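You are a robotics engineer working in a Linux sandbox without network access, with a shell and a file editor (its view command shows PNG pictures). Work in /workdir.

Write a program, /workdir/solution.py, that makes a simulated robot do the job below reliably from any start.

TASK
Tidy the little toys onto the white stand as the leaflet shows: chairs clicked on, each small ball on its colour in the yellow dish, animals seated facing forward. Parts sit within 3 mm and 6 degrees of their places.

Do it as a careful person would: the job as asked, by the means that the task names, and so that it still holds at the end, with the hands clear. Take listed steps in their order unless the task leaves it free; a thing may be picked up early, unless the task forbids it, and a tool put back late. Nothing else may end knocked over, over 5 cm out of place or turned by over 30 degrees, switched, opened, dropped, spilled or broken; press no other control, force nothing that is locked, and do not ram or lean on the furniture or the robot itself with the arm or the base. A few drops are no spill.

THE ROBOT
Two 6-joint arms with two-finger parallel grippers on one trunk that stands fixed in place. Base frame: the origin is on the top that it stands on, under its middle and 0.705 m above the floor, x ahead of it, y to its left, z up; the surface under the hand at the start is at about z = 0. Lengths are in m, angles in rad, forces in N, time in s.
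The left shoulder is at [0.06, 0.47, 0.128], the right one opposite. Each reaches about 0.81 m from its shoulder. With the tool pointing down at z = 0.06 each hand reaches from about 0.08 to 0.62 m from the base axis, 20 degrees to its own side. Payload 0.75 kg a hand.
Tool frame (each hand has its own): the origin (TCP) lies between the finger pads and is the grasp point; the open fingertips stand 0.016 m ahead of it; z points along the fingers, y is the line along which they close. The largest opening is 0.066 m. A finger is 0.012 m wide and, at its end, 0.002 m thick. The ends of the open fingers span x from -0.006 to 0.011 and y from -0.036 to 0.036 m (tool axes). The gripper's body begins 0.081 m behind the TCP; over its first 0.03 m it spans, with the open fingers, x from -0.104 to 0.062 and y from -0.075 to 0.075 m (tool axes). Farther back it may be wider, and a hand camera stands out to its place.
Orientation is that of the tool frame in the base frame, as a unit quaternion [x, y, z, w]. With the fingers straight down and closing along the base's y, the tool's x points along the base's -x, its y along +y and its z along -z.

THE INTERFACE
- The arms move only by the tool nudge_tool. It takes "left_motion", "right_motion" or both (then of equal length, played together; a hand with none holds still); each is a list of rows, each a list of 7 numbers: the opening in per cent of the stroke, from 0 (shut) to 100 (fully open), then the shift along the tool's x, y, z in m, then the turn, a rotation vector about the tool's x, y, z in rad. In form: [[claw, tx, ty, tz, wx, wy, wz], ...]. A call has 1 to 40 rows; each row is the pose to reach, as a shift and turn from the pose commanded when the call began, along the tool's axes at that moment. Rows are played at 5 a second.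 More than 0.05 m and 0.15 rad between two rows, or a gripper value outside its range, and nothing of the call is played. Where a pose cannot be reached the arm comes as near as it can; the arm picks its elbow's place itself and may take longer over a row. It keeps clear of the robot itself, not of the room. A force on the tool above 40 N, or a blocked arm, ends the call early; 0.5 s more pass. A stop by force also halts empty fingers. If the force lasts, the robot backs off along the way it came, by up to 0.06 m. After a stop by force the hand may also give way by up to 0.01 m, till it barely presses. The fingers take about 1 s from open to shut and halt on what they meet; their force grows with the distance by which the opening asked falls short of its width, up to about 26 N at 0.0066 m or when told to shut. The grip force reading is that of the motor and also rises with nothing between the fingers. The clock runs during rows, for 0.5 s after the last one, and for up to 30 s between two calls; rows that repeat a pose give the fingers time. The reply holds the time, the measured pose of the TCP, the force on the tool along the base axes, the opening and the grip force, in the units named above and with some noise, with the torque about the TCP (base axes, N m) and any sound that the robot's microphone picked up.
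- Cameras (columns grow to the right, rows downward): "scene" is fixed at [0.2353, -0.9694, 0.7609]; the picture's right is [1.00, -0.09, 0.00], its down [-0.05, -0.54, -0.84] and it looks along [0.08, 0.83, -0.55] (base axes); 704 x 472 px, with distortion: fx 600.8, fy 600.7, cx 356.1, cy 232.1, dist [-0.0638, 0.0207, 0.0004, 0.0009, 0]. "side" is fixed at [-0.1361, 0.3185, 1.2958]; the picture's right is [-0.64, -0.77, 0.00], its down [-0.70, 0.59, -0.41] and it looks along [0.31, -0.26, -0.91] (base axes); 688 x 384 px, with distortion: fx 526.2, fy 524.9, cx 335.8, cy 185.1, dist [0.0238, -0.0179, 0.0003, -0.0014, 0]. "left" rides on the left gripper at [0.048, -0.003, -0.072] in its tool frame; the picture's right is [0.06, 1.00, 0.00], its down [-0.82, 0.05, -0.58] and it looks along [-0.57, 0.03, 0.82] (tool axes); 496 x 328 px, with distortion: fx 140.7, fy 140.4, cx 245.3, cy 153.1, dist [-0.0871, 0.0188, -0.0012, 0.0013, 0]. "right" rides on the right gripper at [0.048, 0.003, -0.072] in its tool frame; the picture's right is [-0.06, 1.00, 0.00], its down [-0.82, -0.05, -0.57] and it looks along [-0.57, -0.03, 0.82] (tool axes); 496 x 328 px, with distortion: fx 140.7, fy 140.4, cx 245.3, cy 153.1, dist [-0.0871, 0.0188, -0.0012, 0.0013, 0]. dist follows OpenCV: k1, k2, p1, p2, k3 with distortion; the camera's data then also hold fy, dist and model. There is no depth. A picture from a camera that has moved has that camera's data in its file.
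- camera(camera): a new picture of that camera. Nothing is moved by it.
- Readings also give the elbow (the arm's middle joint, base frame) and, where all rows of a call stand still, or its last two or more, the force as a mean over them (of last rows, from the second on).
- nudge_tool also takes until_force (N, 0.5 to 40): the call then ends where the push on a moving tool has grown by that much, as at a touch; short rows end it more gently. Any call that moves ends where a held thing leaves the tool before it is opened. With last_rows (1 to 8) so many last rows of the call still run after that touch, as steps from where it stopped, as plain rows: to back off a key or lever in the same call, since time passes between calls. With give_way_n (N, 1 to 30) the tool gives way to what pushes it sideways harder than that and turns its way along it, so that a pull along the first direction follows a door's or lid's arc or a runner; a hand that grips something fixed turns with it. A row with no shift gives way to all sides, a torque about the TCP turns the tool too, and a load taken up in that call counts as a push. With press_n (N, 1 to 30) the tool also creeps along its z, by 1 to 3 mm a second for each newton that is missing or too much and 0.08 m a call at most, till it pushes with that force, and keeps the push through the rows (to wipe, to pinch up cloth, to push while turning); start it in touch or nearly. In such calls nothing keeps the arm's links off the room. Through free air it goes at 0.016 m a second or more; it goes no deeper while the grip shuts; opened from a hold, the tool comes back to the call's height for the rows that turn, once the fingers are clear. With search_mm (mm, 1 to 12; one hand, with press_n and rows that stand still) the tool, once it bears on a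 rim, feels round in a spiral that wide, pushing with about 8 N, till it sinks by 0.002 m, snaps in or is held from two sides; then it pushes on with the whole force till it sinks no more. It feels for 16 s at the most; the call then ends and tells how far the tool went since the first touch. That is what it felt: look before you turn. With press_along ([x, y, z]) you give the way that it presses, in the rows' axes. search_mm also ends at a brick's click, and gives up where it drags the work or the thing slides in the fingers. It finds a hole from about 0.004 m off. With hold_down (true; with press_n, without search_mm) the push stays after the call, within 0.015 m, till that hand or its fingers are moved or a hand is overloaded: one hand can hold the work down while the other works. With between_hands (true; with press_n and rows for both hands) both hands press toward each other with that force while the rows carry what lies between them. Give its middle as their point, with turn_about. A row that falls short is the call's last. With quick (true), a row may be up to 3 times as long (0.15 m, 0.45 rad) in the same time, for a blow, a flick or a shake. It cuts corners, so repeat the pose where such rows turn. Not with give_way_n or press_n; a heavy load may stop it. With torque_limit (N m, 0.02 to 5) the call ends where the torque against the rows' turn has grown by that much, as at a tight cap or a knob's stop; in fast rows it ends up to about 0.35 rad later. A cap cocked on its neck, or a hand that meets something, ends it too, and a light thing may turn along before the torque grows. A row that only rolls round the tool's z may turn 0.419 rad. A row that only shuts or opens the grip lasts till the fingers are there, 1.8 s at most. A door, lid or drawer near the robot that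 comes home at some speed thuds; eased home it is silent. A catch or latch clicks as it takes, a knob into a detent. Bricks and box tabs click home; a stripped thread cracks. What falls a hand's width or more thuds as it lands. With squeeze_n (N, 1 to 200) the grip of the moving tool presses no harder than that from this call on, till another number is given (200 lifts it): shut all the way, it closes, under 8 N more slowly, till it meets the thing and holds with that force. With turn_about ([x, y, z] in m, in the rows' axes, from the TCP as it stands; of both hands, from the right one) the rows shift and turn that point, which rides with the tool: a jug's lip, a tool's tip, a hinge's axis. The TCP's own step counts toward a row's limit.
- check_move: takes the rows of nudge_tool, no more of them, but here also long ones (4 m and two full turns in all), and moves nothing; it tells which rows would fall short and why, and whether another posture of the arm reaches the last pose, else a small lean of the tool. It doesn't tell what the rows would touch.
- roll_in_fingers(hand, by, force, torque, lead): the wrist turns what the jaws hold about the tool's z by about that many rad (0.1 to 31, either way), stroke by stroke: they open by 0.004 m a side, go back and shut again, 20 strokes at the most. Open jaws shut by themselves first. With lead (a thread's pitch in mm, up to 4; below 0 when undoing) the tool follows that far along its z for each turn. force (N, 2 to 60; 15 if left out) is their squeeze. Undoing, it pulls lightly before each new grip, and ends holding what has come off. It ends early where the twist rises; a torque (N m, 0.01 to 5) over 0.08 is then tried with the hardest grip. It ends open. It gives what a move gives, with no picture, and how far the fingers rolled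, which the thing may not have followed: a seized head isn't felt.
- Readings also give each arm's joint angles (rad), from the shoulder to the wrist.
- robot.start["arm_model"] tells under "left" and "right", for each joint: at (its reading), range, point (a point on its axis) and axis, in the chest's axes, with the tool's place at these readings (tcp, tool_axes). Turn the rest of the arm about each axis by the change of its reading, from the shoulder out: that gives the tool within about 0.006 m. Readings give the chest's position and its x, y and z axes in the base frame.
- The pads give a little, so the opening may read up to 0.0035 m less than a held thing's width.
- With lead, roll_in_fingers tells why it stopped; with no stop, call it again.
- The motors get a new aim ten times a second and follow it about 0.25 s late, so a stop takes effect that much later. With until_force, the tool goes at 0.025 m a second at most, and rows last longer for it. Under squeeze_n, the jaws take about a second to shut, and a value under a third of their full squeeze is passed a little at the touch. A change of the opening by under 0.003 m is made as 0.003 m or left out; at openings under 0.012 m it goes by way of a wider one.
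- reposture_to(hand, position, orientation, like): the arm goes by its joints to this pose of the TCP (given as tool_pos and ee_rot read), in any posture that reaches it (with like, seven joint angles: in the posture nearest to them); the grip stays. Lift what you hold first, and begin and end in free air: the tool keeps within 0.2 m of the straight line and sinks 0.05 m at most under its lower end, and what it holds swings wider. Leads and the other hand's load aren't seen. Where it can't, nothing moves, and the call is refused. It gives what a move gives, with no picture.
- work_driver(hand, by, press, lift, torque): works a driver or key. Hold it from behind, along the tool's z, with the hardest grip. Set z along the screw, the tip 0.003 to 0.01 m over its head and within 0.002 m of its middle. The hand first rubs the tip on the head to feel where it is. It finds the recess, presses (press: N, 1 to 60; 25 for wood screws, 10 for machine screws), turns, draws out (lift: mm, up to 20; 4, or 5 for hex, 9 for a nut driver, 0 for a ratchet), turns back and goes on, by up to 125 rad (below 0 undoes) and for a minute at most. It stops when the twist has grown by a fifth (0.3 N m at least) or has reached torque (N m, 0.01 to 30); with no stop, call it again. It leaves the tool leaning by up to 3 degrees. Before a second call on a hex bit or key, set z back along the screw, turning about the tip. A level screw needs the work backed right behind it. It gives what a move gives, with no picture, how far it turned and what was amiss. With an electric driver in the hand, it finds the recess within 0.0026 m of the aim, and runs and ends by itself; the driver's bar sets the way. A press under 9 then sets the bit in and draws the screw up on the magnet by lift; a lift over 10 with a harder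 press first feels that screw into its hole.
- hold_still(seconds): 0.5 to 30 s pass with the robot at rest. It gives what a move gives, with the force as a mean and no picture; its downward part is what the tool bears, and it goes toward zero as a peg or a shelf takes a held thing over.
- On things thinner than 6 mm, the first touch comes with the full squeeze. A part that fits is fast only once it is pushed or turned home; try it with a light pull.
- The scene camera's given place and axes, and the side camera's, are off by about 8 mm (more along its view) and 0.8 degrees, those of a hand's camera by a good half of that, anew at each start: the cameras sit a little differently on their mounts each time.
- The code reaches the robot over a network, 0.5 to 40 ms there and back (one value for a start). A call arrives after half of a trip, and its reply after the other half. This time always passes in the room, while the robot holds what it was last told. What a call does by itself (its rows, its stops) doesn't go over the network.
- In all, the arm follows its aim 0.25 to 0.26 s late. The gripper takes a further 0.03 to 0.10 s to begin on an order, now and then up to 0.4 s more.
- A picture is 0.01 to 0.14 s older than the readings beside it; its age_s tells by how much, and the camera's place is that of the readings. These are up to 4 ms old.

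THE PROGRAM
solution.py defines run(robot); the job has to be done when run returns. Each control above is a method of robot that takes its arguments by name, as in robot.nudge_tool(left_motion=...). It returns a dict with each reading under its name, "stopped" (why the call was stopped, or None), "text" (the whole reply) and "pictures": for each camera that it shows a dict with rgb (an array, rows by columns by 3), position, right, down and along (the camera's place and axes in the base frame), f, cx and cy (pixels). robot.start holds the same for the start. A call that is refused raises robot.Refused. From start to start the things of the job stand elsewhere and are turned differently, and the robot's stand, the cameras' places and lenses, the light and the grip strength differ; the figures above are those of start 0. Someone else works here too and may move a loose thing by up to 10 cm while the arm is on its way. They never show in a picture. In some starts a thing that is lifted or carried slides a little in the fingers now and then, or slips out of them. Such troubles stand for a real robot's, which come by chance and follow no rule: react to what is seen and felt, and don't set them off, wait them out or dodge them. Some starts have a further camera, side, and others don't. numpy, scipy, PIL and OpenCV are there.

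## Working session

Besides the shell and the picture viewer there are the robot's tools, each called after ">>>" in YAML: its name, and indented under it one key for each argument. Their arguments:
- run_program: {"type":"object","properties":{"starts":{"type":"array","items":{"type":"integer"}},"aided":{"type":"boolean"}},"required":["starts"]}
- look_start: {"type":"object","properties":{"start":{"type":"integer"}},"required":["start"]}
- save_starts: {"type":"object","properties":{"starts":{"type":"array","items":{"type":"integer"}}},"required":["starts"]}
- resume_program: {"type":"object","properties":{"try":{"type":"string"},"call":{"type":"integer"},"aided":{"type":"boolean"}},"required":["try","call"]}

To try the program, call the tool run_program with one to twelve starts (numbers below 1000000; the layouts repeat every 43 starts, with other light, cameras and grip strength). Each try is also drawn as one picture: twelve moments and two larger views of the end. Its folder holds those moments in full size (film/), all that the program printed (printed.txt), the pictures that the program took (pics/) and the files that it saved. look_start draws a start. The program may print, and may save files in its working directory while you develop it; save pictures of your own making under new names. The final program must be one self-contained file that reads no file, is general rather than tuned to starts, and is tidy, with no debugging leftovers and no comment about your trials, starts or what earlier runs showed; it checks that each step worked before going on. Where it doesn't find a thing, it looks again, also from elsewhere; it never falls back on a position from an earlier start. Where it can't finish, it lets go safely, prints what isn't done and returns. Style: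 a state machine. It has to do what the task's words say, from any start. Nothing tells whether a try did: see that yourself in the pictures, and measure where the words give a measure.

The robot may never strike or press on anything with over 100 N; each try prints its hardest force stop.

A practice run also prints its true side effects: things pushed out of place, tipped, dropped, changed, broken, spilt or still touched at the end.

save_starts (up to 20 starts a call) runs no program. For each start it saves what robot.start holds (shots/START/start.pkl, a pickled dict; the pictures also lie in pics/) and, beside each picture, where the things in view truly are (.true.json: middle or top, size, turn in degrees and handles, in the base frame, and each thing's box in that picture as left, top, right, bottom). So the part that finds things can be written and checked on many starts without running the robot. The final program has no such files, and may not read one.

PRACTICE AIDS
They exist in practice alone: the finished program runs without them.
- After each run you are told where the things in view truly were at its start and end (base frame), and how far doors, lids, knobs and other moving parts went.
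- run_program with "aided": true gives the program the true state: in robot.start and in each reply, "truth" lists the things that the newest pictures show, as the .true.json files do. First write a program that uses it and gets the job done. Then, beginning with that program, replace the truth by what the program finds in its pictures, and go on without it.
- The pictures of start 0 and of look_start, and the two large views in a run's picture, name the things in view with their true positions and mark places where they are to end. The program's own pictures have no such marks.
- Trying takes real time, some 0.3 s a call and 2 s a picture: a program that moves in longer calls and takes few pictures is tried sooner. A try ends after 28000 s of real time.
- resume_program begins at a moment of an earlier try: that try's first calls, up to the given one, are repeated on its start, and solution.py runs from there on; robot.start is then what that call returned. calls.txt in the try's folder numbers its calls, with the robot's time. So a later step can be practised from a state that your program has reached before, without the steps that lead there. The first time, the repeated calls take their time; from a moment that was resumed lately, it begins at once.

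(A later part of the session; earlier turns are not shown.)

View /workdir/v/a.png

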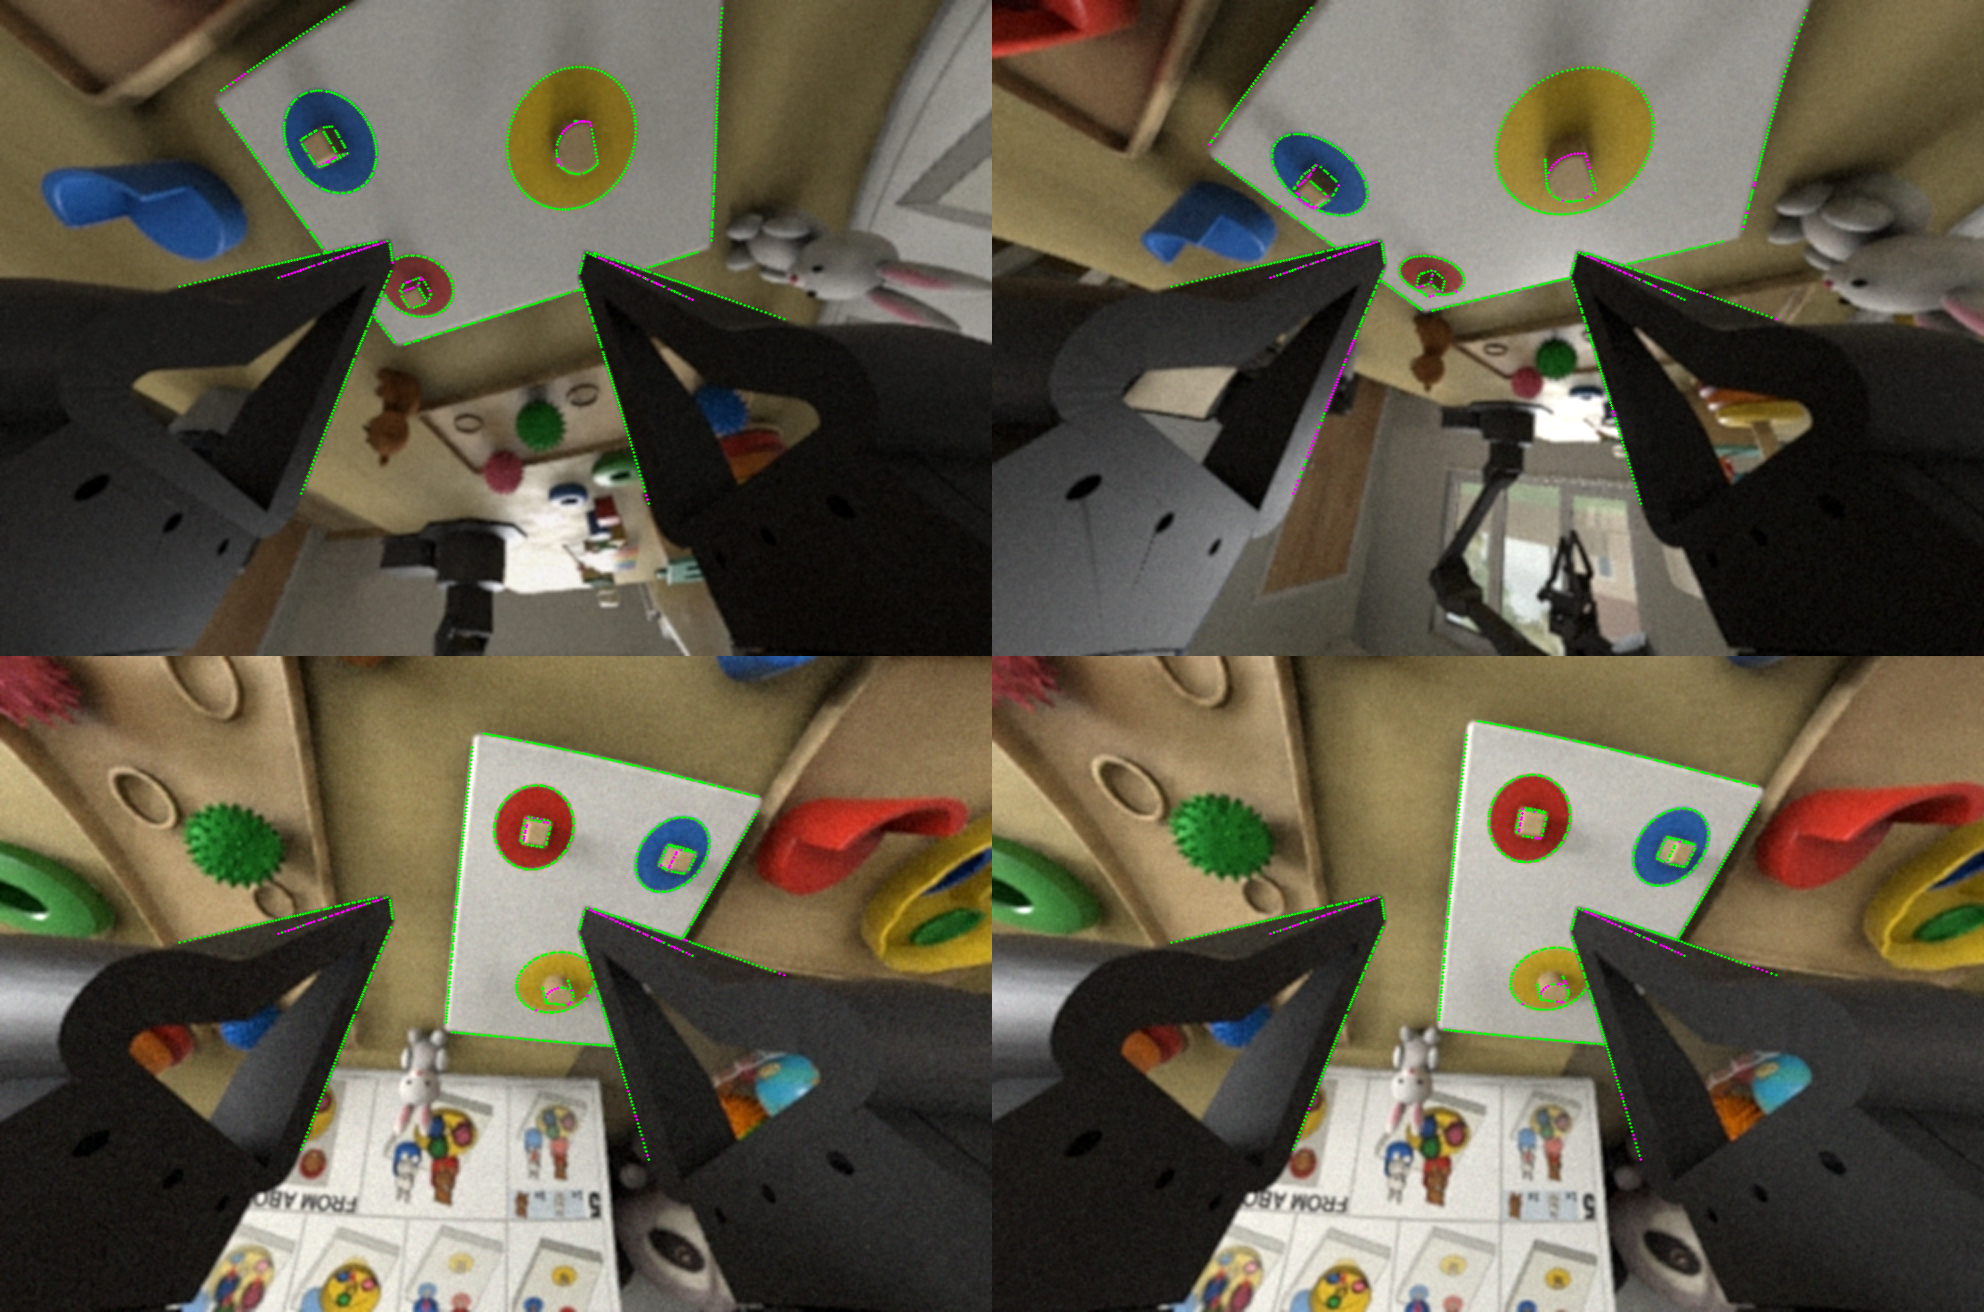

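```bash
cd /workdir; ls; ls dev src runs; wc -l src/*.py dev/*.py; cat src/a_geometry.py src/b_shape.py
```

```text
a1.py
a2.py
a3.py
dev
leaf.py
m_fing.py
m_stand.py
mont.py
pics
runs
shots
solution.py
src
start0
tab.py
up.py
v
dev:
__pycache__
ba.py
base.py
base2.py
data.py
e1.py
e2.py
kin.py
lib.py
models.py
standobs.pkl

runs:
004_start5
005_start0
006_start3
006_start8

src:
a_geometry.py
b_shape.py
d_vision.py
   71 src/a_geometry.py
  117 src/b_shape.py
  195 src/d_vision.py
   60 dev/ba.py
   44 dev/base.py
   71 dev/base2.py
   18 dev/data.py
   27 dev/e1.py
   56 dev/e2.py
   29 dev/kin.py
    3 dev/lib.py
   74 dev/models.py
  765 total
import cv2
import numpy as np
from scipy.spatial import ConvexHull
from scipy.spatial.transform import Rotation

MM = 1e-3
DEG = np.pi / 180
UP = np.array([0.0, 0.0, 1.0])
norm = np.linalg.norm


# ---------------------------------------------------------------- geometry

def turn(vector):
    """Rotation matrix of a rotation vector."""
    return cv2.Rodrigues(np.array(vector, float))[0]


def turn_of(matrix):
    """Rotation vector of a rotation matrix."""
    return Rotation.from_matrix(matrix[:3, :3]).as_rotvec()


def pose(position=(0, 0, 0), rotation=None, yaw=0.0):
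    result = np.eye(4)
    result[:3, :3] = turn(UP * yaw) if rotation is None else rotation
    result[:3, 3] = position
    return result


def inverse(frame):
    return pose(-frame[:3, :3].T @ frame[:3, 3], frame[:3, :3].T)


def apply(frame, points):
    return np.asarray(points) @ frame[:3, :3].T + frame[:3, 3]


def moved(frame, step):
    """The frame shifted by step[:3] and turned about its own origin by step[3:]."""
    return pose(frame[:3, 3] + step[:3], turn(step[3:]) @ frame[:3, :3])


def shifted(frame, shift):
    return pose(frame[:3, 3] + shift, frame[:3, :3])


def offset(frame, reference):
    """The step that moves the reference onto the frame."""
    return np.r_[frame[:3, 3] - reference[:3, 3], turn_of(frame[:3, :3] @ reference[:3, :3].T)]


def yaw_of(frame):
    return np.arctan2(frame[1, 0] - frame[0, 1], frame[0, 0] + frame[1, 1])


def tilt_of(frame):
    return np.arccos(np.clip(frame[2, 2], -1, 1))


def wrap(angle):
    return (angle + np.pi) % (2 * np.pi) - np.pi


def unit(vectors):
    return vectors / (norm(vectors, axis=-1, keepdims=True) + 1e-12)


def spread(shift, height, tilt, yaw):
    """Information matrix of a pose from its standard deviations (mm and degrees)."""
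    return np.diag(np.array([shift * MM, shift * MM, height * MM, tilt * DEG, tilt * DEG, yaw * DEG]) ** -2.0)


# ---------------------------------------------------------------- solid models

# Each colour is a stroke in the chromaticity plane: both ends and the width.
COLOURS = {
    "white": (0.0, -0.005, 0.015, 0.03, 0.02),
    "wood": (0.04, 0.115, 0.07, 0.17, 0.022),
    "brown": (0.135, 0.19, 0.25, 0.34, 0.026),
    "yellow": (0.07, 0.27, 0.12, 0.47, 0.032),
    "red": (0.38, 0.21, 0.68, 0.39, 0.04),
    "pink": (0.2, 0.045, 0.37, 0.12, 0.032),
    "blue": (-0.09, -0.18, -0.26, -0.48, 0.045),
    "green": (-0.25, 0.12, -0.55, 0.26, 0.055),
}
COLOUR = {name: index for index, name in enumerate([*COLOURS, "black", "any"])}
BLACK, ANY = COLOUR["black"], COLOUR["any"]
FACES = 64


def arc(radius, z, at=(0, 0), half=180.0, count=120):
    """Points on a level circle, up to `half` degrees to both sides of the y axis."""
    angle = np.linspace(-half, half, count) * DEG
    return np.c_[at[0] + radius * np.sin(angle), at[1] + radius * np.cos(angle), np.full(count, z)]


class Shape:
    """A union of coloured convex solids, with the edges that a picture can show. Built in mm."""

    def __init__(self):
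        self.solids, self.colours, self.curves, self.ovals, self.drums, self.corners = [], [], [], [], [], []

    def _add(self, colour, corners, centre=None, matrix=None, planes=()):
        planes = np.array(planes, float).reshape(-1, 4) * [1, 1, 1, MM]
        self.solids.append((centre, matrix, planes))
        self.colours.append(COLOUR[colour])
        self.corners.append(np.array(corners) * MM)

    def oval(self, colour, centre, radii, rotation=(0, 0, 0), weight=1.0):
        axes = Rotation.from_euler("xyz", rotation, degrees=True).as_matrix() * radii
        sphere = np.vstack([arc(np.cos(lat), np.sin(lat), count=9)[:-1] for lat in np.linspace(-1.3, 1.3, 5)])
        centre, matrix = np.array(centre) * MM, np.linalg.inv(axes * MM)
        self._add(colour, sphere @ axes.T + centre / MM, centre, matrix)
        if weight:
            self.ovals.append((centre, matrix, axes * MM, weight))

    def drum(self, colour, radius, low, high, at=(0, 0), planes=(), sides=True, half=180.0):
        """An upright cylinder, cut by further planes (normal and distance)."""
        corners = np.vstack([arc(radius, z, at, half, 17) for z in (low, high)])
        self._add(colour, corners, np.array([*at, 0.0]) * MM, np.diag([1, 1, 0]) / (radius * MM),
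                  [(0, 0, 1, high), (0, 0, -1, -low), *planes])
        if sides:
            self.drums.append(np.array([*at, radius, low, high]) * MM)

    def hull(self, colour, corners):
        planes = ConvexHull(corners).equations * [1, 1, 1, -1]
        self._add(colour, corners, planes=planes[np.unique(planes.round(3), axis=0, return_index=True)[1]])

    def edge(self, points, weight=1.0):
        points = np.array(points, float) * MM
        self.curves.append((points, unit(np.gradient(points, axis=0)), np.full(len(points), weight)))

    def line(self, start, end, count=20, weight=1.0):
        self.edge(np.linspace(start, end, count), weight)

    def done(self):
        self.points = np.vstack(self.corners)
        self.middle = (self.points.min(0) + self.points.max(0)) / 2
        self.radius = norm(self.points - self.middle, axis=1).max() + 2 * MM
        self.colours = np.array(self.colours)
        return self

    def cast(self, eye, rays):
        """Distance to, and number of, the first face that each ray meets."""
        depth, face = np.full(len(rays), np.inf), np.full(len(rays), -1)
        to_middle = self.middle - eye
        close = np.flatnonzero(to_middle @ to_middle - np.maximum(rays @ to_middle, 0) ** 2 < self.radius ** 2)
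        rays, nearest, found = rays[close], depth[close], face[close]
        for index, (centre, matrix, planes) in enumerate(self.solids if len(close) else ()):
            enter, leave, side = np.zeros(len(rays)), np.full(len(rays), np.inf), 0
            if matrix is not None:
                origin, along = matrix @ (eye - centre), rays @ matrix.T
                a, b = np.einsum("ij,ij->i", along, along) + 1e-12, along @ origin
                square = b * b - a * (origin @ origin - 1)
                root = np.sqrt(np.maximum(square, 0))
                enter, leave = (-b - root) / a, np.where(square > 0, (-b + root) / a, -np.inf)
            if len(planes):
                slope = planes[:, :3] @ rays.T + 1e-12
                cross = (planes[:, 3] - planes[:, :3] @ eye)[:, None] / slope
                fronts = np.where(slope < 0, cross, -np.inf)
                front = fronts.max(0)
                side = np.where(front > enter, fronts.argmax(0) + 1, 0)
                enter, leave = np.maximum(enter, front), np.minimum(leave, np.where(slope > 0, cross, np.inf).min(0))
            hit = (enter < leave) & (enter > 0) & (enter < nearest)
            nearest, found = np.where(hit, enter, nearest), np.where(hit, index * FACES + side, found)
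        depth[close], face[close] = nearest, found
        return depth, face

    def contour(self, eye):
        """Points, tangents and weights of all edges and outlines, hidden ones too, as seen from the eye."""
        curves = list(self.curves)
        angle = np.linspace(0, 2 * np.pi, 90, endpoint=False)[:, None]
        for centre, matrix, axes, weight in self.ovals:
            sight = matrix @ (eye - centre)
            far = max(norm(sight), 1.001)
            across = unit(np.cross(sight, (0.31, 0.53, 0.79)))
            other = np.cross(sight / far, across)
            ring = np.sqrt(1 - far ** -2) * (np.cos(angle) * across + np.sin(angle) * other) + sight / far ** 2
            tangent = np.cos(angle) * other - np.sin(angle) * across
            curves.append((ring @ axes.T + centre, unit(tangent @ axes.T), np.full(len(ring), weight)))
        for x, y, radius, low, high in self.drums:
            bearing = np.arctan2(eye[1] - y, eye[0] - x)
            wide = np.arccos(min(1.0, radius / (np.hypot(eye[0] - x, eye[1] - y) + 1e-9)))
            for angle in (bearing - wide, bearing + wide):
                foot = np.array([x + radius * np.cos(angle), y + radius * np.sin(angle), 0])
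                curves.append((foot + np.linspace(low, high, 16)[:, None] * UP, np.tile(UP, (16, 1)), np.ones(16)))
        return [np.concatenate(column) for column in zip(*curves)]
```

```bash
cd /workdir; cat src/d_vision.py dev/lib.py dev/models.py
```

```text
# ---------------------------------------------------------------- pictures

def chromaticity(rgb):
    total = rgb.sum(-1) + 3.0
    return (rgb[..., 0] - rgb[..., 1]) / total, ((rgb[..., 0] + rgb[..., 1]) / 2 - rgb[..., 2]) / total, total / 3


def colour_fit(name, a, b, blur=0.0):
    """Density of a colour at the chromaticity (a, b)."""
    a0, b0, a1, b1, width = COLOURS[name]
    length = np.hypot(a1 - a0, b1 - b0)
    along = np.clip(((a - a0) * (a1 - a0) + (b - b0) * (b1 - b0)) / length ** 2, 0, 1)
    variance = width ** 2 + blur ** 2
    miss = ((a - a0 - along * (a1 - a0)) ** 2 + (b - b0 - along * (b1 - b0)) ** 2) / variance
    return (1 + miss / 8) ** -5 / (6.3 * variance + 2.5 * np.sqrt(variance) * length)


def white_balanced(rgb):
    """The picture with the gains that bring its whites and its wood to their known colours."""
    sample = cv2.resize(rgb, (62, 41), interpolation=cv2.INTER_AREA).reshape(-1, 3)
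    sample = sample[sample.sum(1) > np.percentile(sample.sum(1), 45)]
    red, blue = [grid.ravel() for grid in np.meshgrid(np.linspace(-0.2, 0.14, 18), np.linspace(-0.16, 0.3, 24))]
    gains = np.exp(np.c_[red, 0 * red, blue]).astype(np.float32)
    a, b, _ = chromaticity(sample[None] * gains[:, None])
    score = np.log(colour_fit("white", a, b + 0.01) + colour_fit("wood", a, b) + 5).mean(1)
    return rgb * gains[np.argmax(score - 2 * red ** 2 - 2 * (blue - 0.05) ** 2)]


class View:
    """A picture with its lens, the camera's pose and the chance of each colour at each pixel."""

    def __init__(self, picture, frame=None):
        rgb = white_balanced(picture["rgb"].astype(np.float32))
        self.size = np.array(rgb.shape[1::-1])
        self.focal = np.array([picture["f"], picture.get("fy", picture["f"])])
        self.centre = np.array([picture["cx"], picture["cy"]])
        self.dist = np.array(picture.get("dist", np.zeros(5)), float)
        axes = Rotation.from_matrix(np.c_[picture["right"], picture["down"], picture["along"]]).as_matrix()
        self.frame = pose(picture["position"], axes) if frame is None else frame
        a, b, level = chromaticity(cv2.GaussianBlur(rgb, (0, 0), 0.6))
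        bright = np.percentile(level, 97)
        self.ycc = cv2.cvtColor(rgb / bright, cv2.COLOR_RGB2YCrCb) * np.float32([1, 2.2, 2.2])
        chance = np.stack([colour_fit(name, a, b, 0.7 / level) for name in COLOURS], -1)
        dark = 1 / (1 + np.exp(np.clip((level / bright - 0.27) / 0.04, -30, 30)))
        black = chance[..., :2].sum(-1) * dark
        chance[..., :2] *= 1 - dark[..., None]
        chance = np.dstack([chance, black, np.full_like(black, 0.3)])
        self.chance = (chance / chance.sum(-1, keepdims=True)).astype(np.float32)

    def _distort(self, xy):
        k1, k2, p1, p2, k3 = self.dist
        x, y = xy[..., 0], xy[..., 1]
        r2 = x * x + y * y
        gain = 1 + r2 * (k1 + r2 * (k2 + r2 * k3))
        return np.stack([x * gain + 2 * p1 * x * y + p2 * (r2 + 2 * x * x),
                         y * gain + p1 * (r2 + 2 * y * y) + 2 * p2 * x * y], -1)

    def project(self, points):
        local = (points - self.frame[:3, 3]) @ self.frame[:3, :3]
        limit = 1.3 * self.size.max() / self.focal[0] / 2
        xy = np.clip(local[..., :2] / np.maximum(local[..., 2:], 1e-4), -limit, limit)
        return self._distort(xy) * self.focal + self.centre

    def rays(self, pixels):
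        seen = (np.asarray(pixels, float) - self.centre) / self.focal
        xy = seen.copy()
        for _ in range(8):
            xy += 0.9 * (seen - self._distort(xy))
        return unit(np.c_[xy, np.ones(len(xy))]) @ self.frame[:3, :3].T

    def on_level(self, pixels, height):
        rays, eye = self.rays(pixels), self.frame[:3, 3]
        return eye + rays * ((height - eye[2]) / np.minimum(rays[:, 2:], -1e-3))

    def inside(self, pixels, margin=3):
        return ((pixels > margin) & (pixels < self.size - 1 - margin)).all(-1)

    def trace(self, pixels, things):
        """Depth, face, colour and number of the thing (shape and pose) that each pixel shows."""
        rays, count = self.rays(pixels), len(pixels)
        depth, face = np.full(count, np.inf), np.full(count, -1)
        colour, owner = np.full(count, ANY), np.full(count, -1)
        for index, (shape, frame) in enumerate(things):
            far, part = shape.cast(apply(inverse(frame), self.frame[:3, 3]), rays @ frame[:3, :3])
            hit = far < depth
            depth[hit], face[hit], owner[hit] = far[hit], part[hit], index
            colour[hit] = shape.colours[part[hit] // FACES]
        return depth, face, colour, owner

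    def chance_of(self, colours, pixels):
        """Chance of the given colours at the nearest pixels; zero for 'any'."""
        u, v = np.moveaxis(np.clip(np.rint(pixels), 0, self.size - 1).astype(int), -1, 0)
        return self.chance[v, u, colours] * (colours != ANY)


class Outline:
    """The visible edges of a shape in a view, with the colours to be expected on both sides."""

    def __init__(self, view, shape, frame, others=()):
        self.view = view
        eye = view.frame[:3, 3]
        self.points, self.tangents, self.weight = shape.contour(apply(inverse(frame), eye))
        self.index = np.arange(len(self.points))
        pixels, normals = self.place(frame)
        steps = np.minimum(norm(np.diff(pixels, axis=0, prepend=pixels[:1]), axis=1), 1.5)
        keep = (np.diff(np.cumsum(steps) // 1.5, prepend=0) > 0) & view.inside(pixels)
        pixels, normals = pixels[keep], normals[keep]
        self._keep(keep)
        probes = pixels + np.array([-1.8, -0.5, 0.5, 1.8])[:, None, None] * normals
        depth, face, colour, owner = [column.reshape(4, -1) for column in
                                      view.trace(probes.reshape(-1, 2), [(shape, frame), *others])]
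        distance = norm(apply(frame, self.points) - eye, axis=1)
        slack = 0.7 * MM + 1.2 * distance / view.focal[0]
        with np.errstate(invalid="ignore"):
            step = (face[1] != face[2]) | (owner[1] != owner[2]) | (abs(depth[1] - depth[2]) > 2 * slack)
        own = ((owner[1:3] == 0) & (abs(depth[1:3] - distance) < 6 * slack)).any(0)
        covered = ((owner > 0) & (depth < distance - 2 * slack)).any(0)
        visible = step & own & ~covered & (depth[1:3].max(0) > distance - slack)
        self.colours = colour[1:3]
        self.weight = self.weight * np.where((colour[0] == colour[1]) & (colour[2] == colour[3]), 1, 0.4)
        self.colours = self.colours[:, visible]
        self._keep(visible)

    def _keep(self, keep):
        self.points, self.tangents = self.points[keep], self.tangents[keep]
        self.weight, self.index = self.weight[keep], self.index[keep]

    def place(self, frame):
        pixels = self.view.project(apply(frame, self.points))
        along = unit(self.view.project(apply(frame, self.points + 1e-4 * self.tangents)) - pixels)
        return pixels, along[:, ::-1] * [1, -1]

    def measure(self, frame, reach):
        """Looks along each normal for the edge: its pixel, the normal and the trust in it."""
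        view, (pixels, normals) = self.view, self.place(frame)
        steps = np.arange(-reach - 3, reach + 3.1, 0.5)
        track = pixels[:, None] + steps[:, None] * normals[:, None]
        aside = 0.8 * normals[:, None, ::-1] * [1, -1]
        profile = sum(cv2.remap(view.ycc, (track + k * aside).astype(np.float32), None, cv2.INTER_CUBIC,
                                borderMode=cv2.BORDER_REPLICATE) for k in (-1, 0, 1)) / 3
        first, second = [view.chance_of(colour[:, None], track) for colour in self.colours]
        side = first - second
        side = side[:, :-2] + side[:, 1:-1] + side[:, 2:]
        drop = (side[:, 1:-9] - side[:, 9:-1]) / 3
        slope = profile[:, 2:] - profile[:, :-2]
        jump = unit(profile[:, 2:-2][:, 6:] - profile[:, 2:-2][:, :-6])[:, 1:-1]
        before, here, after = [(slope[:, 4 + k:slope.shape[1] - 6 + k + 2 - 2][:, :jump.shape[1]] * jump).sum(-1)
                               for k in (0, 1, 2)]
        steps = steps[6:-6]
        contrast = here / (profile[:, 6:-6, 0] + 0.15)
        known = (drop > 0.3) & (self.colours[0] != self.colours[1])[:, None]
        plain = (abs(steps) <= 1.5) & (reach <= 2.5) & (drop > -0.3) & (contrast > 0.035)
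        score = np.sqrt(np.maximum(contrast, 0)) * np.exp(-(steps / reach) ** 2 / 1.5)
        score *= ((here >= before) & (here > after)) * np.where(known, 0.5 + drop, 0.2 * plain)
        rows, best = np.arange(len(pixels)), score.argmax(1)
        before, here, after = before[rows, best], here[rows, best], after[rows, best]
        shift = steps[best] + np.clip(0.25 * (before - after) / (before - 2 * here + after - 1e-9), -0.3, 0.3)
        trust = (score[rows, best] > 0) * np.where(known[rows, best], 1, 0.35)
        return pixels + shift[:, None] * normals, normals, trust * np.minimum(1, contrast[rows, best] / 0.12)


class Fit:
    """A shape's pose fitted to its edges in one or more views, and how well it agrees with them."""

    def __init__(self, views, shape, start, prior, others=(), reaches=(6, 4, 2.5, 2, 2), expected=None):
        self.frame, self.information = start, np.zeros((6, 6))
        self.count = self.support = 0.0
        expected = start if expected is None else expected
        for reach in reaches:
            outlines = [Outline(view, shape, self.frame, others) for view in views]
            outlines = [outline for outline in outlines if len(outline.points) > 3]
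            if not outlines:
                self.count = self.support = 0.0
                return
            marks = [outline.measure(self.frame, reach) for outline in outlines]
            weight = np.concatenate([outline.weight * mark[2] for outline, mark in zip(outlines, marks)])
            for scale in (reach / 2, reach / 3, reach / 4, reach / 4):
                rows = [self._rows(outline, *mark[:2]) for outline, mark in zip(outlines, marks)]
                miss, slopes = [np.concatenate(column) for column in zip(*rows)]
                robust = weight / (1 + (miss / scale) ** 2 / 2) ** 2
                self.information = (slopes.T * robust) @ slopes / max(1.0, scale) ** 2
                pull = slopes.T @ (robust * miss) / max(1.0, scale) ** 2 - prior @ offset(self.frame, expected)
                self.frame = moved(self.frame, np.linalg.solve(self.information + prior, pull))
        clear = np.concatenate([outline.weight * (outline.colours[0] != outline.colours[1]) for outline in outlines])
        self.count = robust.sum()
        self.support = (clear * (weight > 0) / (1 + (miss / 0.7) ** 4)).sum() / (clear.sum() + 3)

    def _rows(self, outline, marks, normals):
        points = apply(self.frame, outline.points)
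        pixels = outline.view.project(points)
        slope = np.stack([((outline.view.project(points + 1e-5 * axis) - pixels) * normals).sum(1) / 1e-5
                          for axis in np.eye(3)], 1)
        return ((marks - pixels) * normals).sum(1), np.c_[slope, np.cross(points - self.frame[:3, 3], slope)]
import glob
for _f in sorted(glob.glob('/workdir/src/[a-y]*.py')):
    exec(compile(open(_f).read(), _f, 'exec'))
from lib import *
def box(x,y,z0,z1,at=(0,0)): return [(at[0]+a*x,at[1]+b*y,z) for a in(-1,1) for b in(-1,1) for z in(z0,z1)]
P_STAND=dict(w=80,l=105,h=25,cx=42.5,cy=68,cr=22,dy=-35,dr=30,peg=7,pegh=37,dp=11,flat=7.5,dph=43,wb=80,lb=105,h2=24.5)
def stand(p):
    s=Shape();g=type('P',(),p)
    s.hull('white',box(g.w,g.l,0,g.h2))
    c=np.array([(-g.w,-g.l),(g.w,-g.l),(g.w,g.l),(-g.w,g.l)])
    for a,b in zip(c,np.roll(c,1,0)):
        s.line((*(a*.97+b*.03),g.h2),(*(b*.97+a*.03),g.h2),110)
        k=np.array([g.wb/g.w,g.lb/g.l])
        s.line((*(k*(a*.97+b*.03)),0.3),(*(k*(b*.97+a*.03)),0.3),110,0.3)
    for col,at,r in(('red',(-g.cx,g.cy),g.cr),('blue',(g.cx,g.cy),g.cr),('yellow',(0,g.dy),g.dr)):
        s.drum(col,r,g.h-1,g.h,at,sides=False);s.edge(arc(r,g.h,at))
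    for x in(-g.cx,g.cx):
        s.hull('wood',box(g.peg,g.peg,g.h,g.pegh,(x,g.cy)))
        c=np.array([(-1,-1),(1,-1),(1,1),(-1,1)])*g.peg+(x,g.cy)
        for a,b in zip(c,np.roll(c,1,0)):
            s.line((*(a*.85+b*.15),g.pegh),(*(b*.85+a*.15),g.pegh),10,.5);s.line((*a,g.h+1),(*a,g.pegh-1),8,.5)
            s.line((*(a*.85+b*.15),g.h),(*(b*.85+a*.15),g.h),10,.3)
    s.drum('wood',g.dp,g.h,g.dph,(0,g.dy),[(0,-1,0,g.flat-g.dy)])
    s.edge(arc(g.dp,g.dph,(0,g.dy),125,40),.5);s.line((-7,g.dy-g.flat,g.dph),(7,g.dy-g.flat,g.dph),10,.5)
    return s.done()
P_CHAIR=dict(r=28,seat=22,top=46,ri=23.5,half=75,rb=28,rt=28,rs=28,zb=0.5)
def chair(p,col):
    s=Shape();g=type('P',(),p)
    s.drum(col,g.r,0,g.seat)
    cuts=np.linspace(-g.half,g.half,9)*DEG
    for a,b in zip(cuts,cuts[1:]):
        m=(a+b)/2
        s.drum(col,g.r,g.seat,g.top,planes=[(-np.sin(m),-np.cos(m),0,-g.ri*.993),(-np.cos(a-.002),np.sin(a-.002),0,0),(np.cos(b+.002),-np.sin(b+.002),0,0)],sides=a==cuts[0],half=g.half)
    s.edge(arc(g.rb,g.zb));s.edge(arc(g.rs,g.seat)*[1,-1,1]);s.edge(arc(g.rt,g.top,half=g.half-2,count=60));s.edge(arc(g.ri,g.top,half=g.half-2,count=60))
    for k in(-1,1):
        d=np.array([k*np.sin(g.half*DEG),np.cos(g.half*DEG)])
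        for r in(g.ri,g.r): s.line((*(d*r),g.seat+1),(*(d*r),g.top-1))
        s.line((*(d*(g.ri+.8)),g.top),(*(d*(g.r-.8)),g.top),4)
    return s.done()
P_DISH=dict(floor=4,rf=51,rim=65,wave=2,wz=0,top=23.5,sr=33,so=14,si=11,sz=7,hub=14,hubz=16,hole=11.5,flat=8,phase=0,n=16,rb=52)
def dish(p):
    s=Shape();g=type('P',(),p)
    s.drum('yellow',g.rb,0,g.floor,sides=False)
    a=np.linspace(-np.pi,np.pi,289);w=abs(np.cos(g.n/2*a+g.phase*DEG))
    r=g.rim+g.wave*w;rim=np.c_[r*np.sin(a),r*np.cos(a),g.top+g.wz*w]
    s.edge(rim);s.edge(arc(g.rb,0.3,count=200),.5)
    N=int(g.n)
    for k in range(N):
        b=(k+np.linspace(-.5,.5,4))*2*np.pi/N-2*g.phase*DEG/N;w=abs(np.cos(g.n/2*b+g.phase*DEG));d=np.c_[np.sin(b),np.cos(b)]
        top=np.c_[d*(g.rim+g.wave*w)[:,None],g.top+g.wz*w]
        s.hull('yellow',np.vstack([top,np.c_[d*(g.rim-3),g.top+0*w][[0,3]],np.c_[d*g.rb,0*w][[0,3]],np.c_[d*(g.rf-2),0*w+g.floor][[0,3]]]))
    for col,b in(('green',0),('blue',120),('pink',-120)):
        at=g.sr*np.array([np.sin(b*DEG),np.cos(b*DEG)])
        s.drum(col,g.so,g.floor,g.sz,at,sides=False);s.edge(arc(g.so,g.sz,at,count=70));s.edge(arc(g.so,g.floor,at,count=70))
    s.drum('yellow',g.hub,g.floor,g.hubz);s.edge(arc(g.hub,g.hubz,count=70),.6)
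    s.drum('any',g.hole,g.hubz-1,g.hubz+.05,planes=[(0,-1,0,g.flat)],sides=False)
    s.edge(arc(g.hole,g.hubz,half=125,count=50),.6);s.line((-7,-g.flat,g.hubz),(7,-g.flat,g.hubz),12,.6)
    return s.done()
def animal(p,parts):
    s=Shape()
    for n,col,mirror in parts:
        v=[p.get(n+k,0) for k in('x','y','z','a','b','c','rx','ry','rz')]
        for k in((1,-1) if mirror else (1,)):
            s.oval(col,(k*v[0],v[1],v[2]),v[3:6],(v[6],k*v[7],k*v[8]))
    return s.done()
P_FING=dict(xt0=-2,xt1=7,y0=0.3,th=2,zt=16.5,xc=-26,yc=8,xd=21,yd=21,xk=24,yk=4)
def fingers(p,gap):
    s=Shape();g=type('P',(),p)
    for k in(-1,1):
        P=lambda x,y,z:np.array([x,k*(y+gap/2),z])
        a,b,c,d=P(g.xt1,g.y0,g.zt),P(g.xt1,g.y0+g.th,g.zt),P(g.xt0,g.y0,g.zt),P(g.xt0,g.y0+g.th,g.zt)
        C,D,K=P(g.xc,g.yc,-56),P(g.xd,g.yd,-39),P(g.xk,g.yk,-44)
        s.hull('black',[a,b,c,d,C,D,K,P(g.xc,24,-56),P(15,9,-60),P(15,24,-60)])
        s.hull('black',[P(x,y+yy,z) for x,z,y in((22,-40,4),(28,-47,5),(28,-55,8),(21,-60,9),(20,-80,10),(-24,-80,10),(-24,-58,10)) for yy in(0,25-y)])
        mix=lambda u,v,f:u+(v-u)*f
        s.line(mix(b,D,.03),mix(b,D,.9),70);s.line(mix(c,C,.03),mix(c,C,.9),80);s.line(mix(a,c,.15),mix(a,c,.85),8,3);s.line(mix(a,K,.03),mix(a,K,.8),60)
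    return s.done()
```

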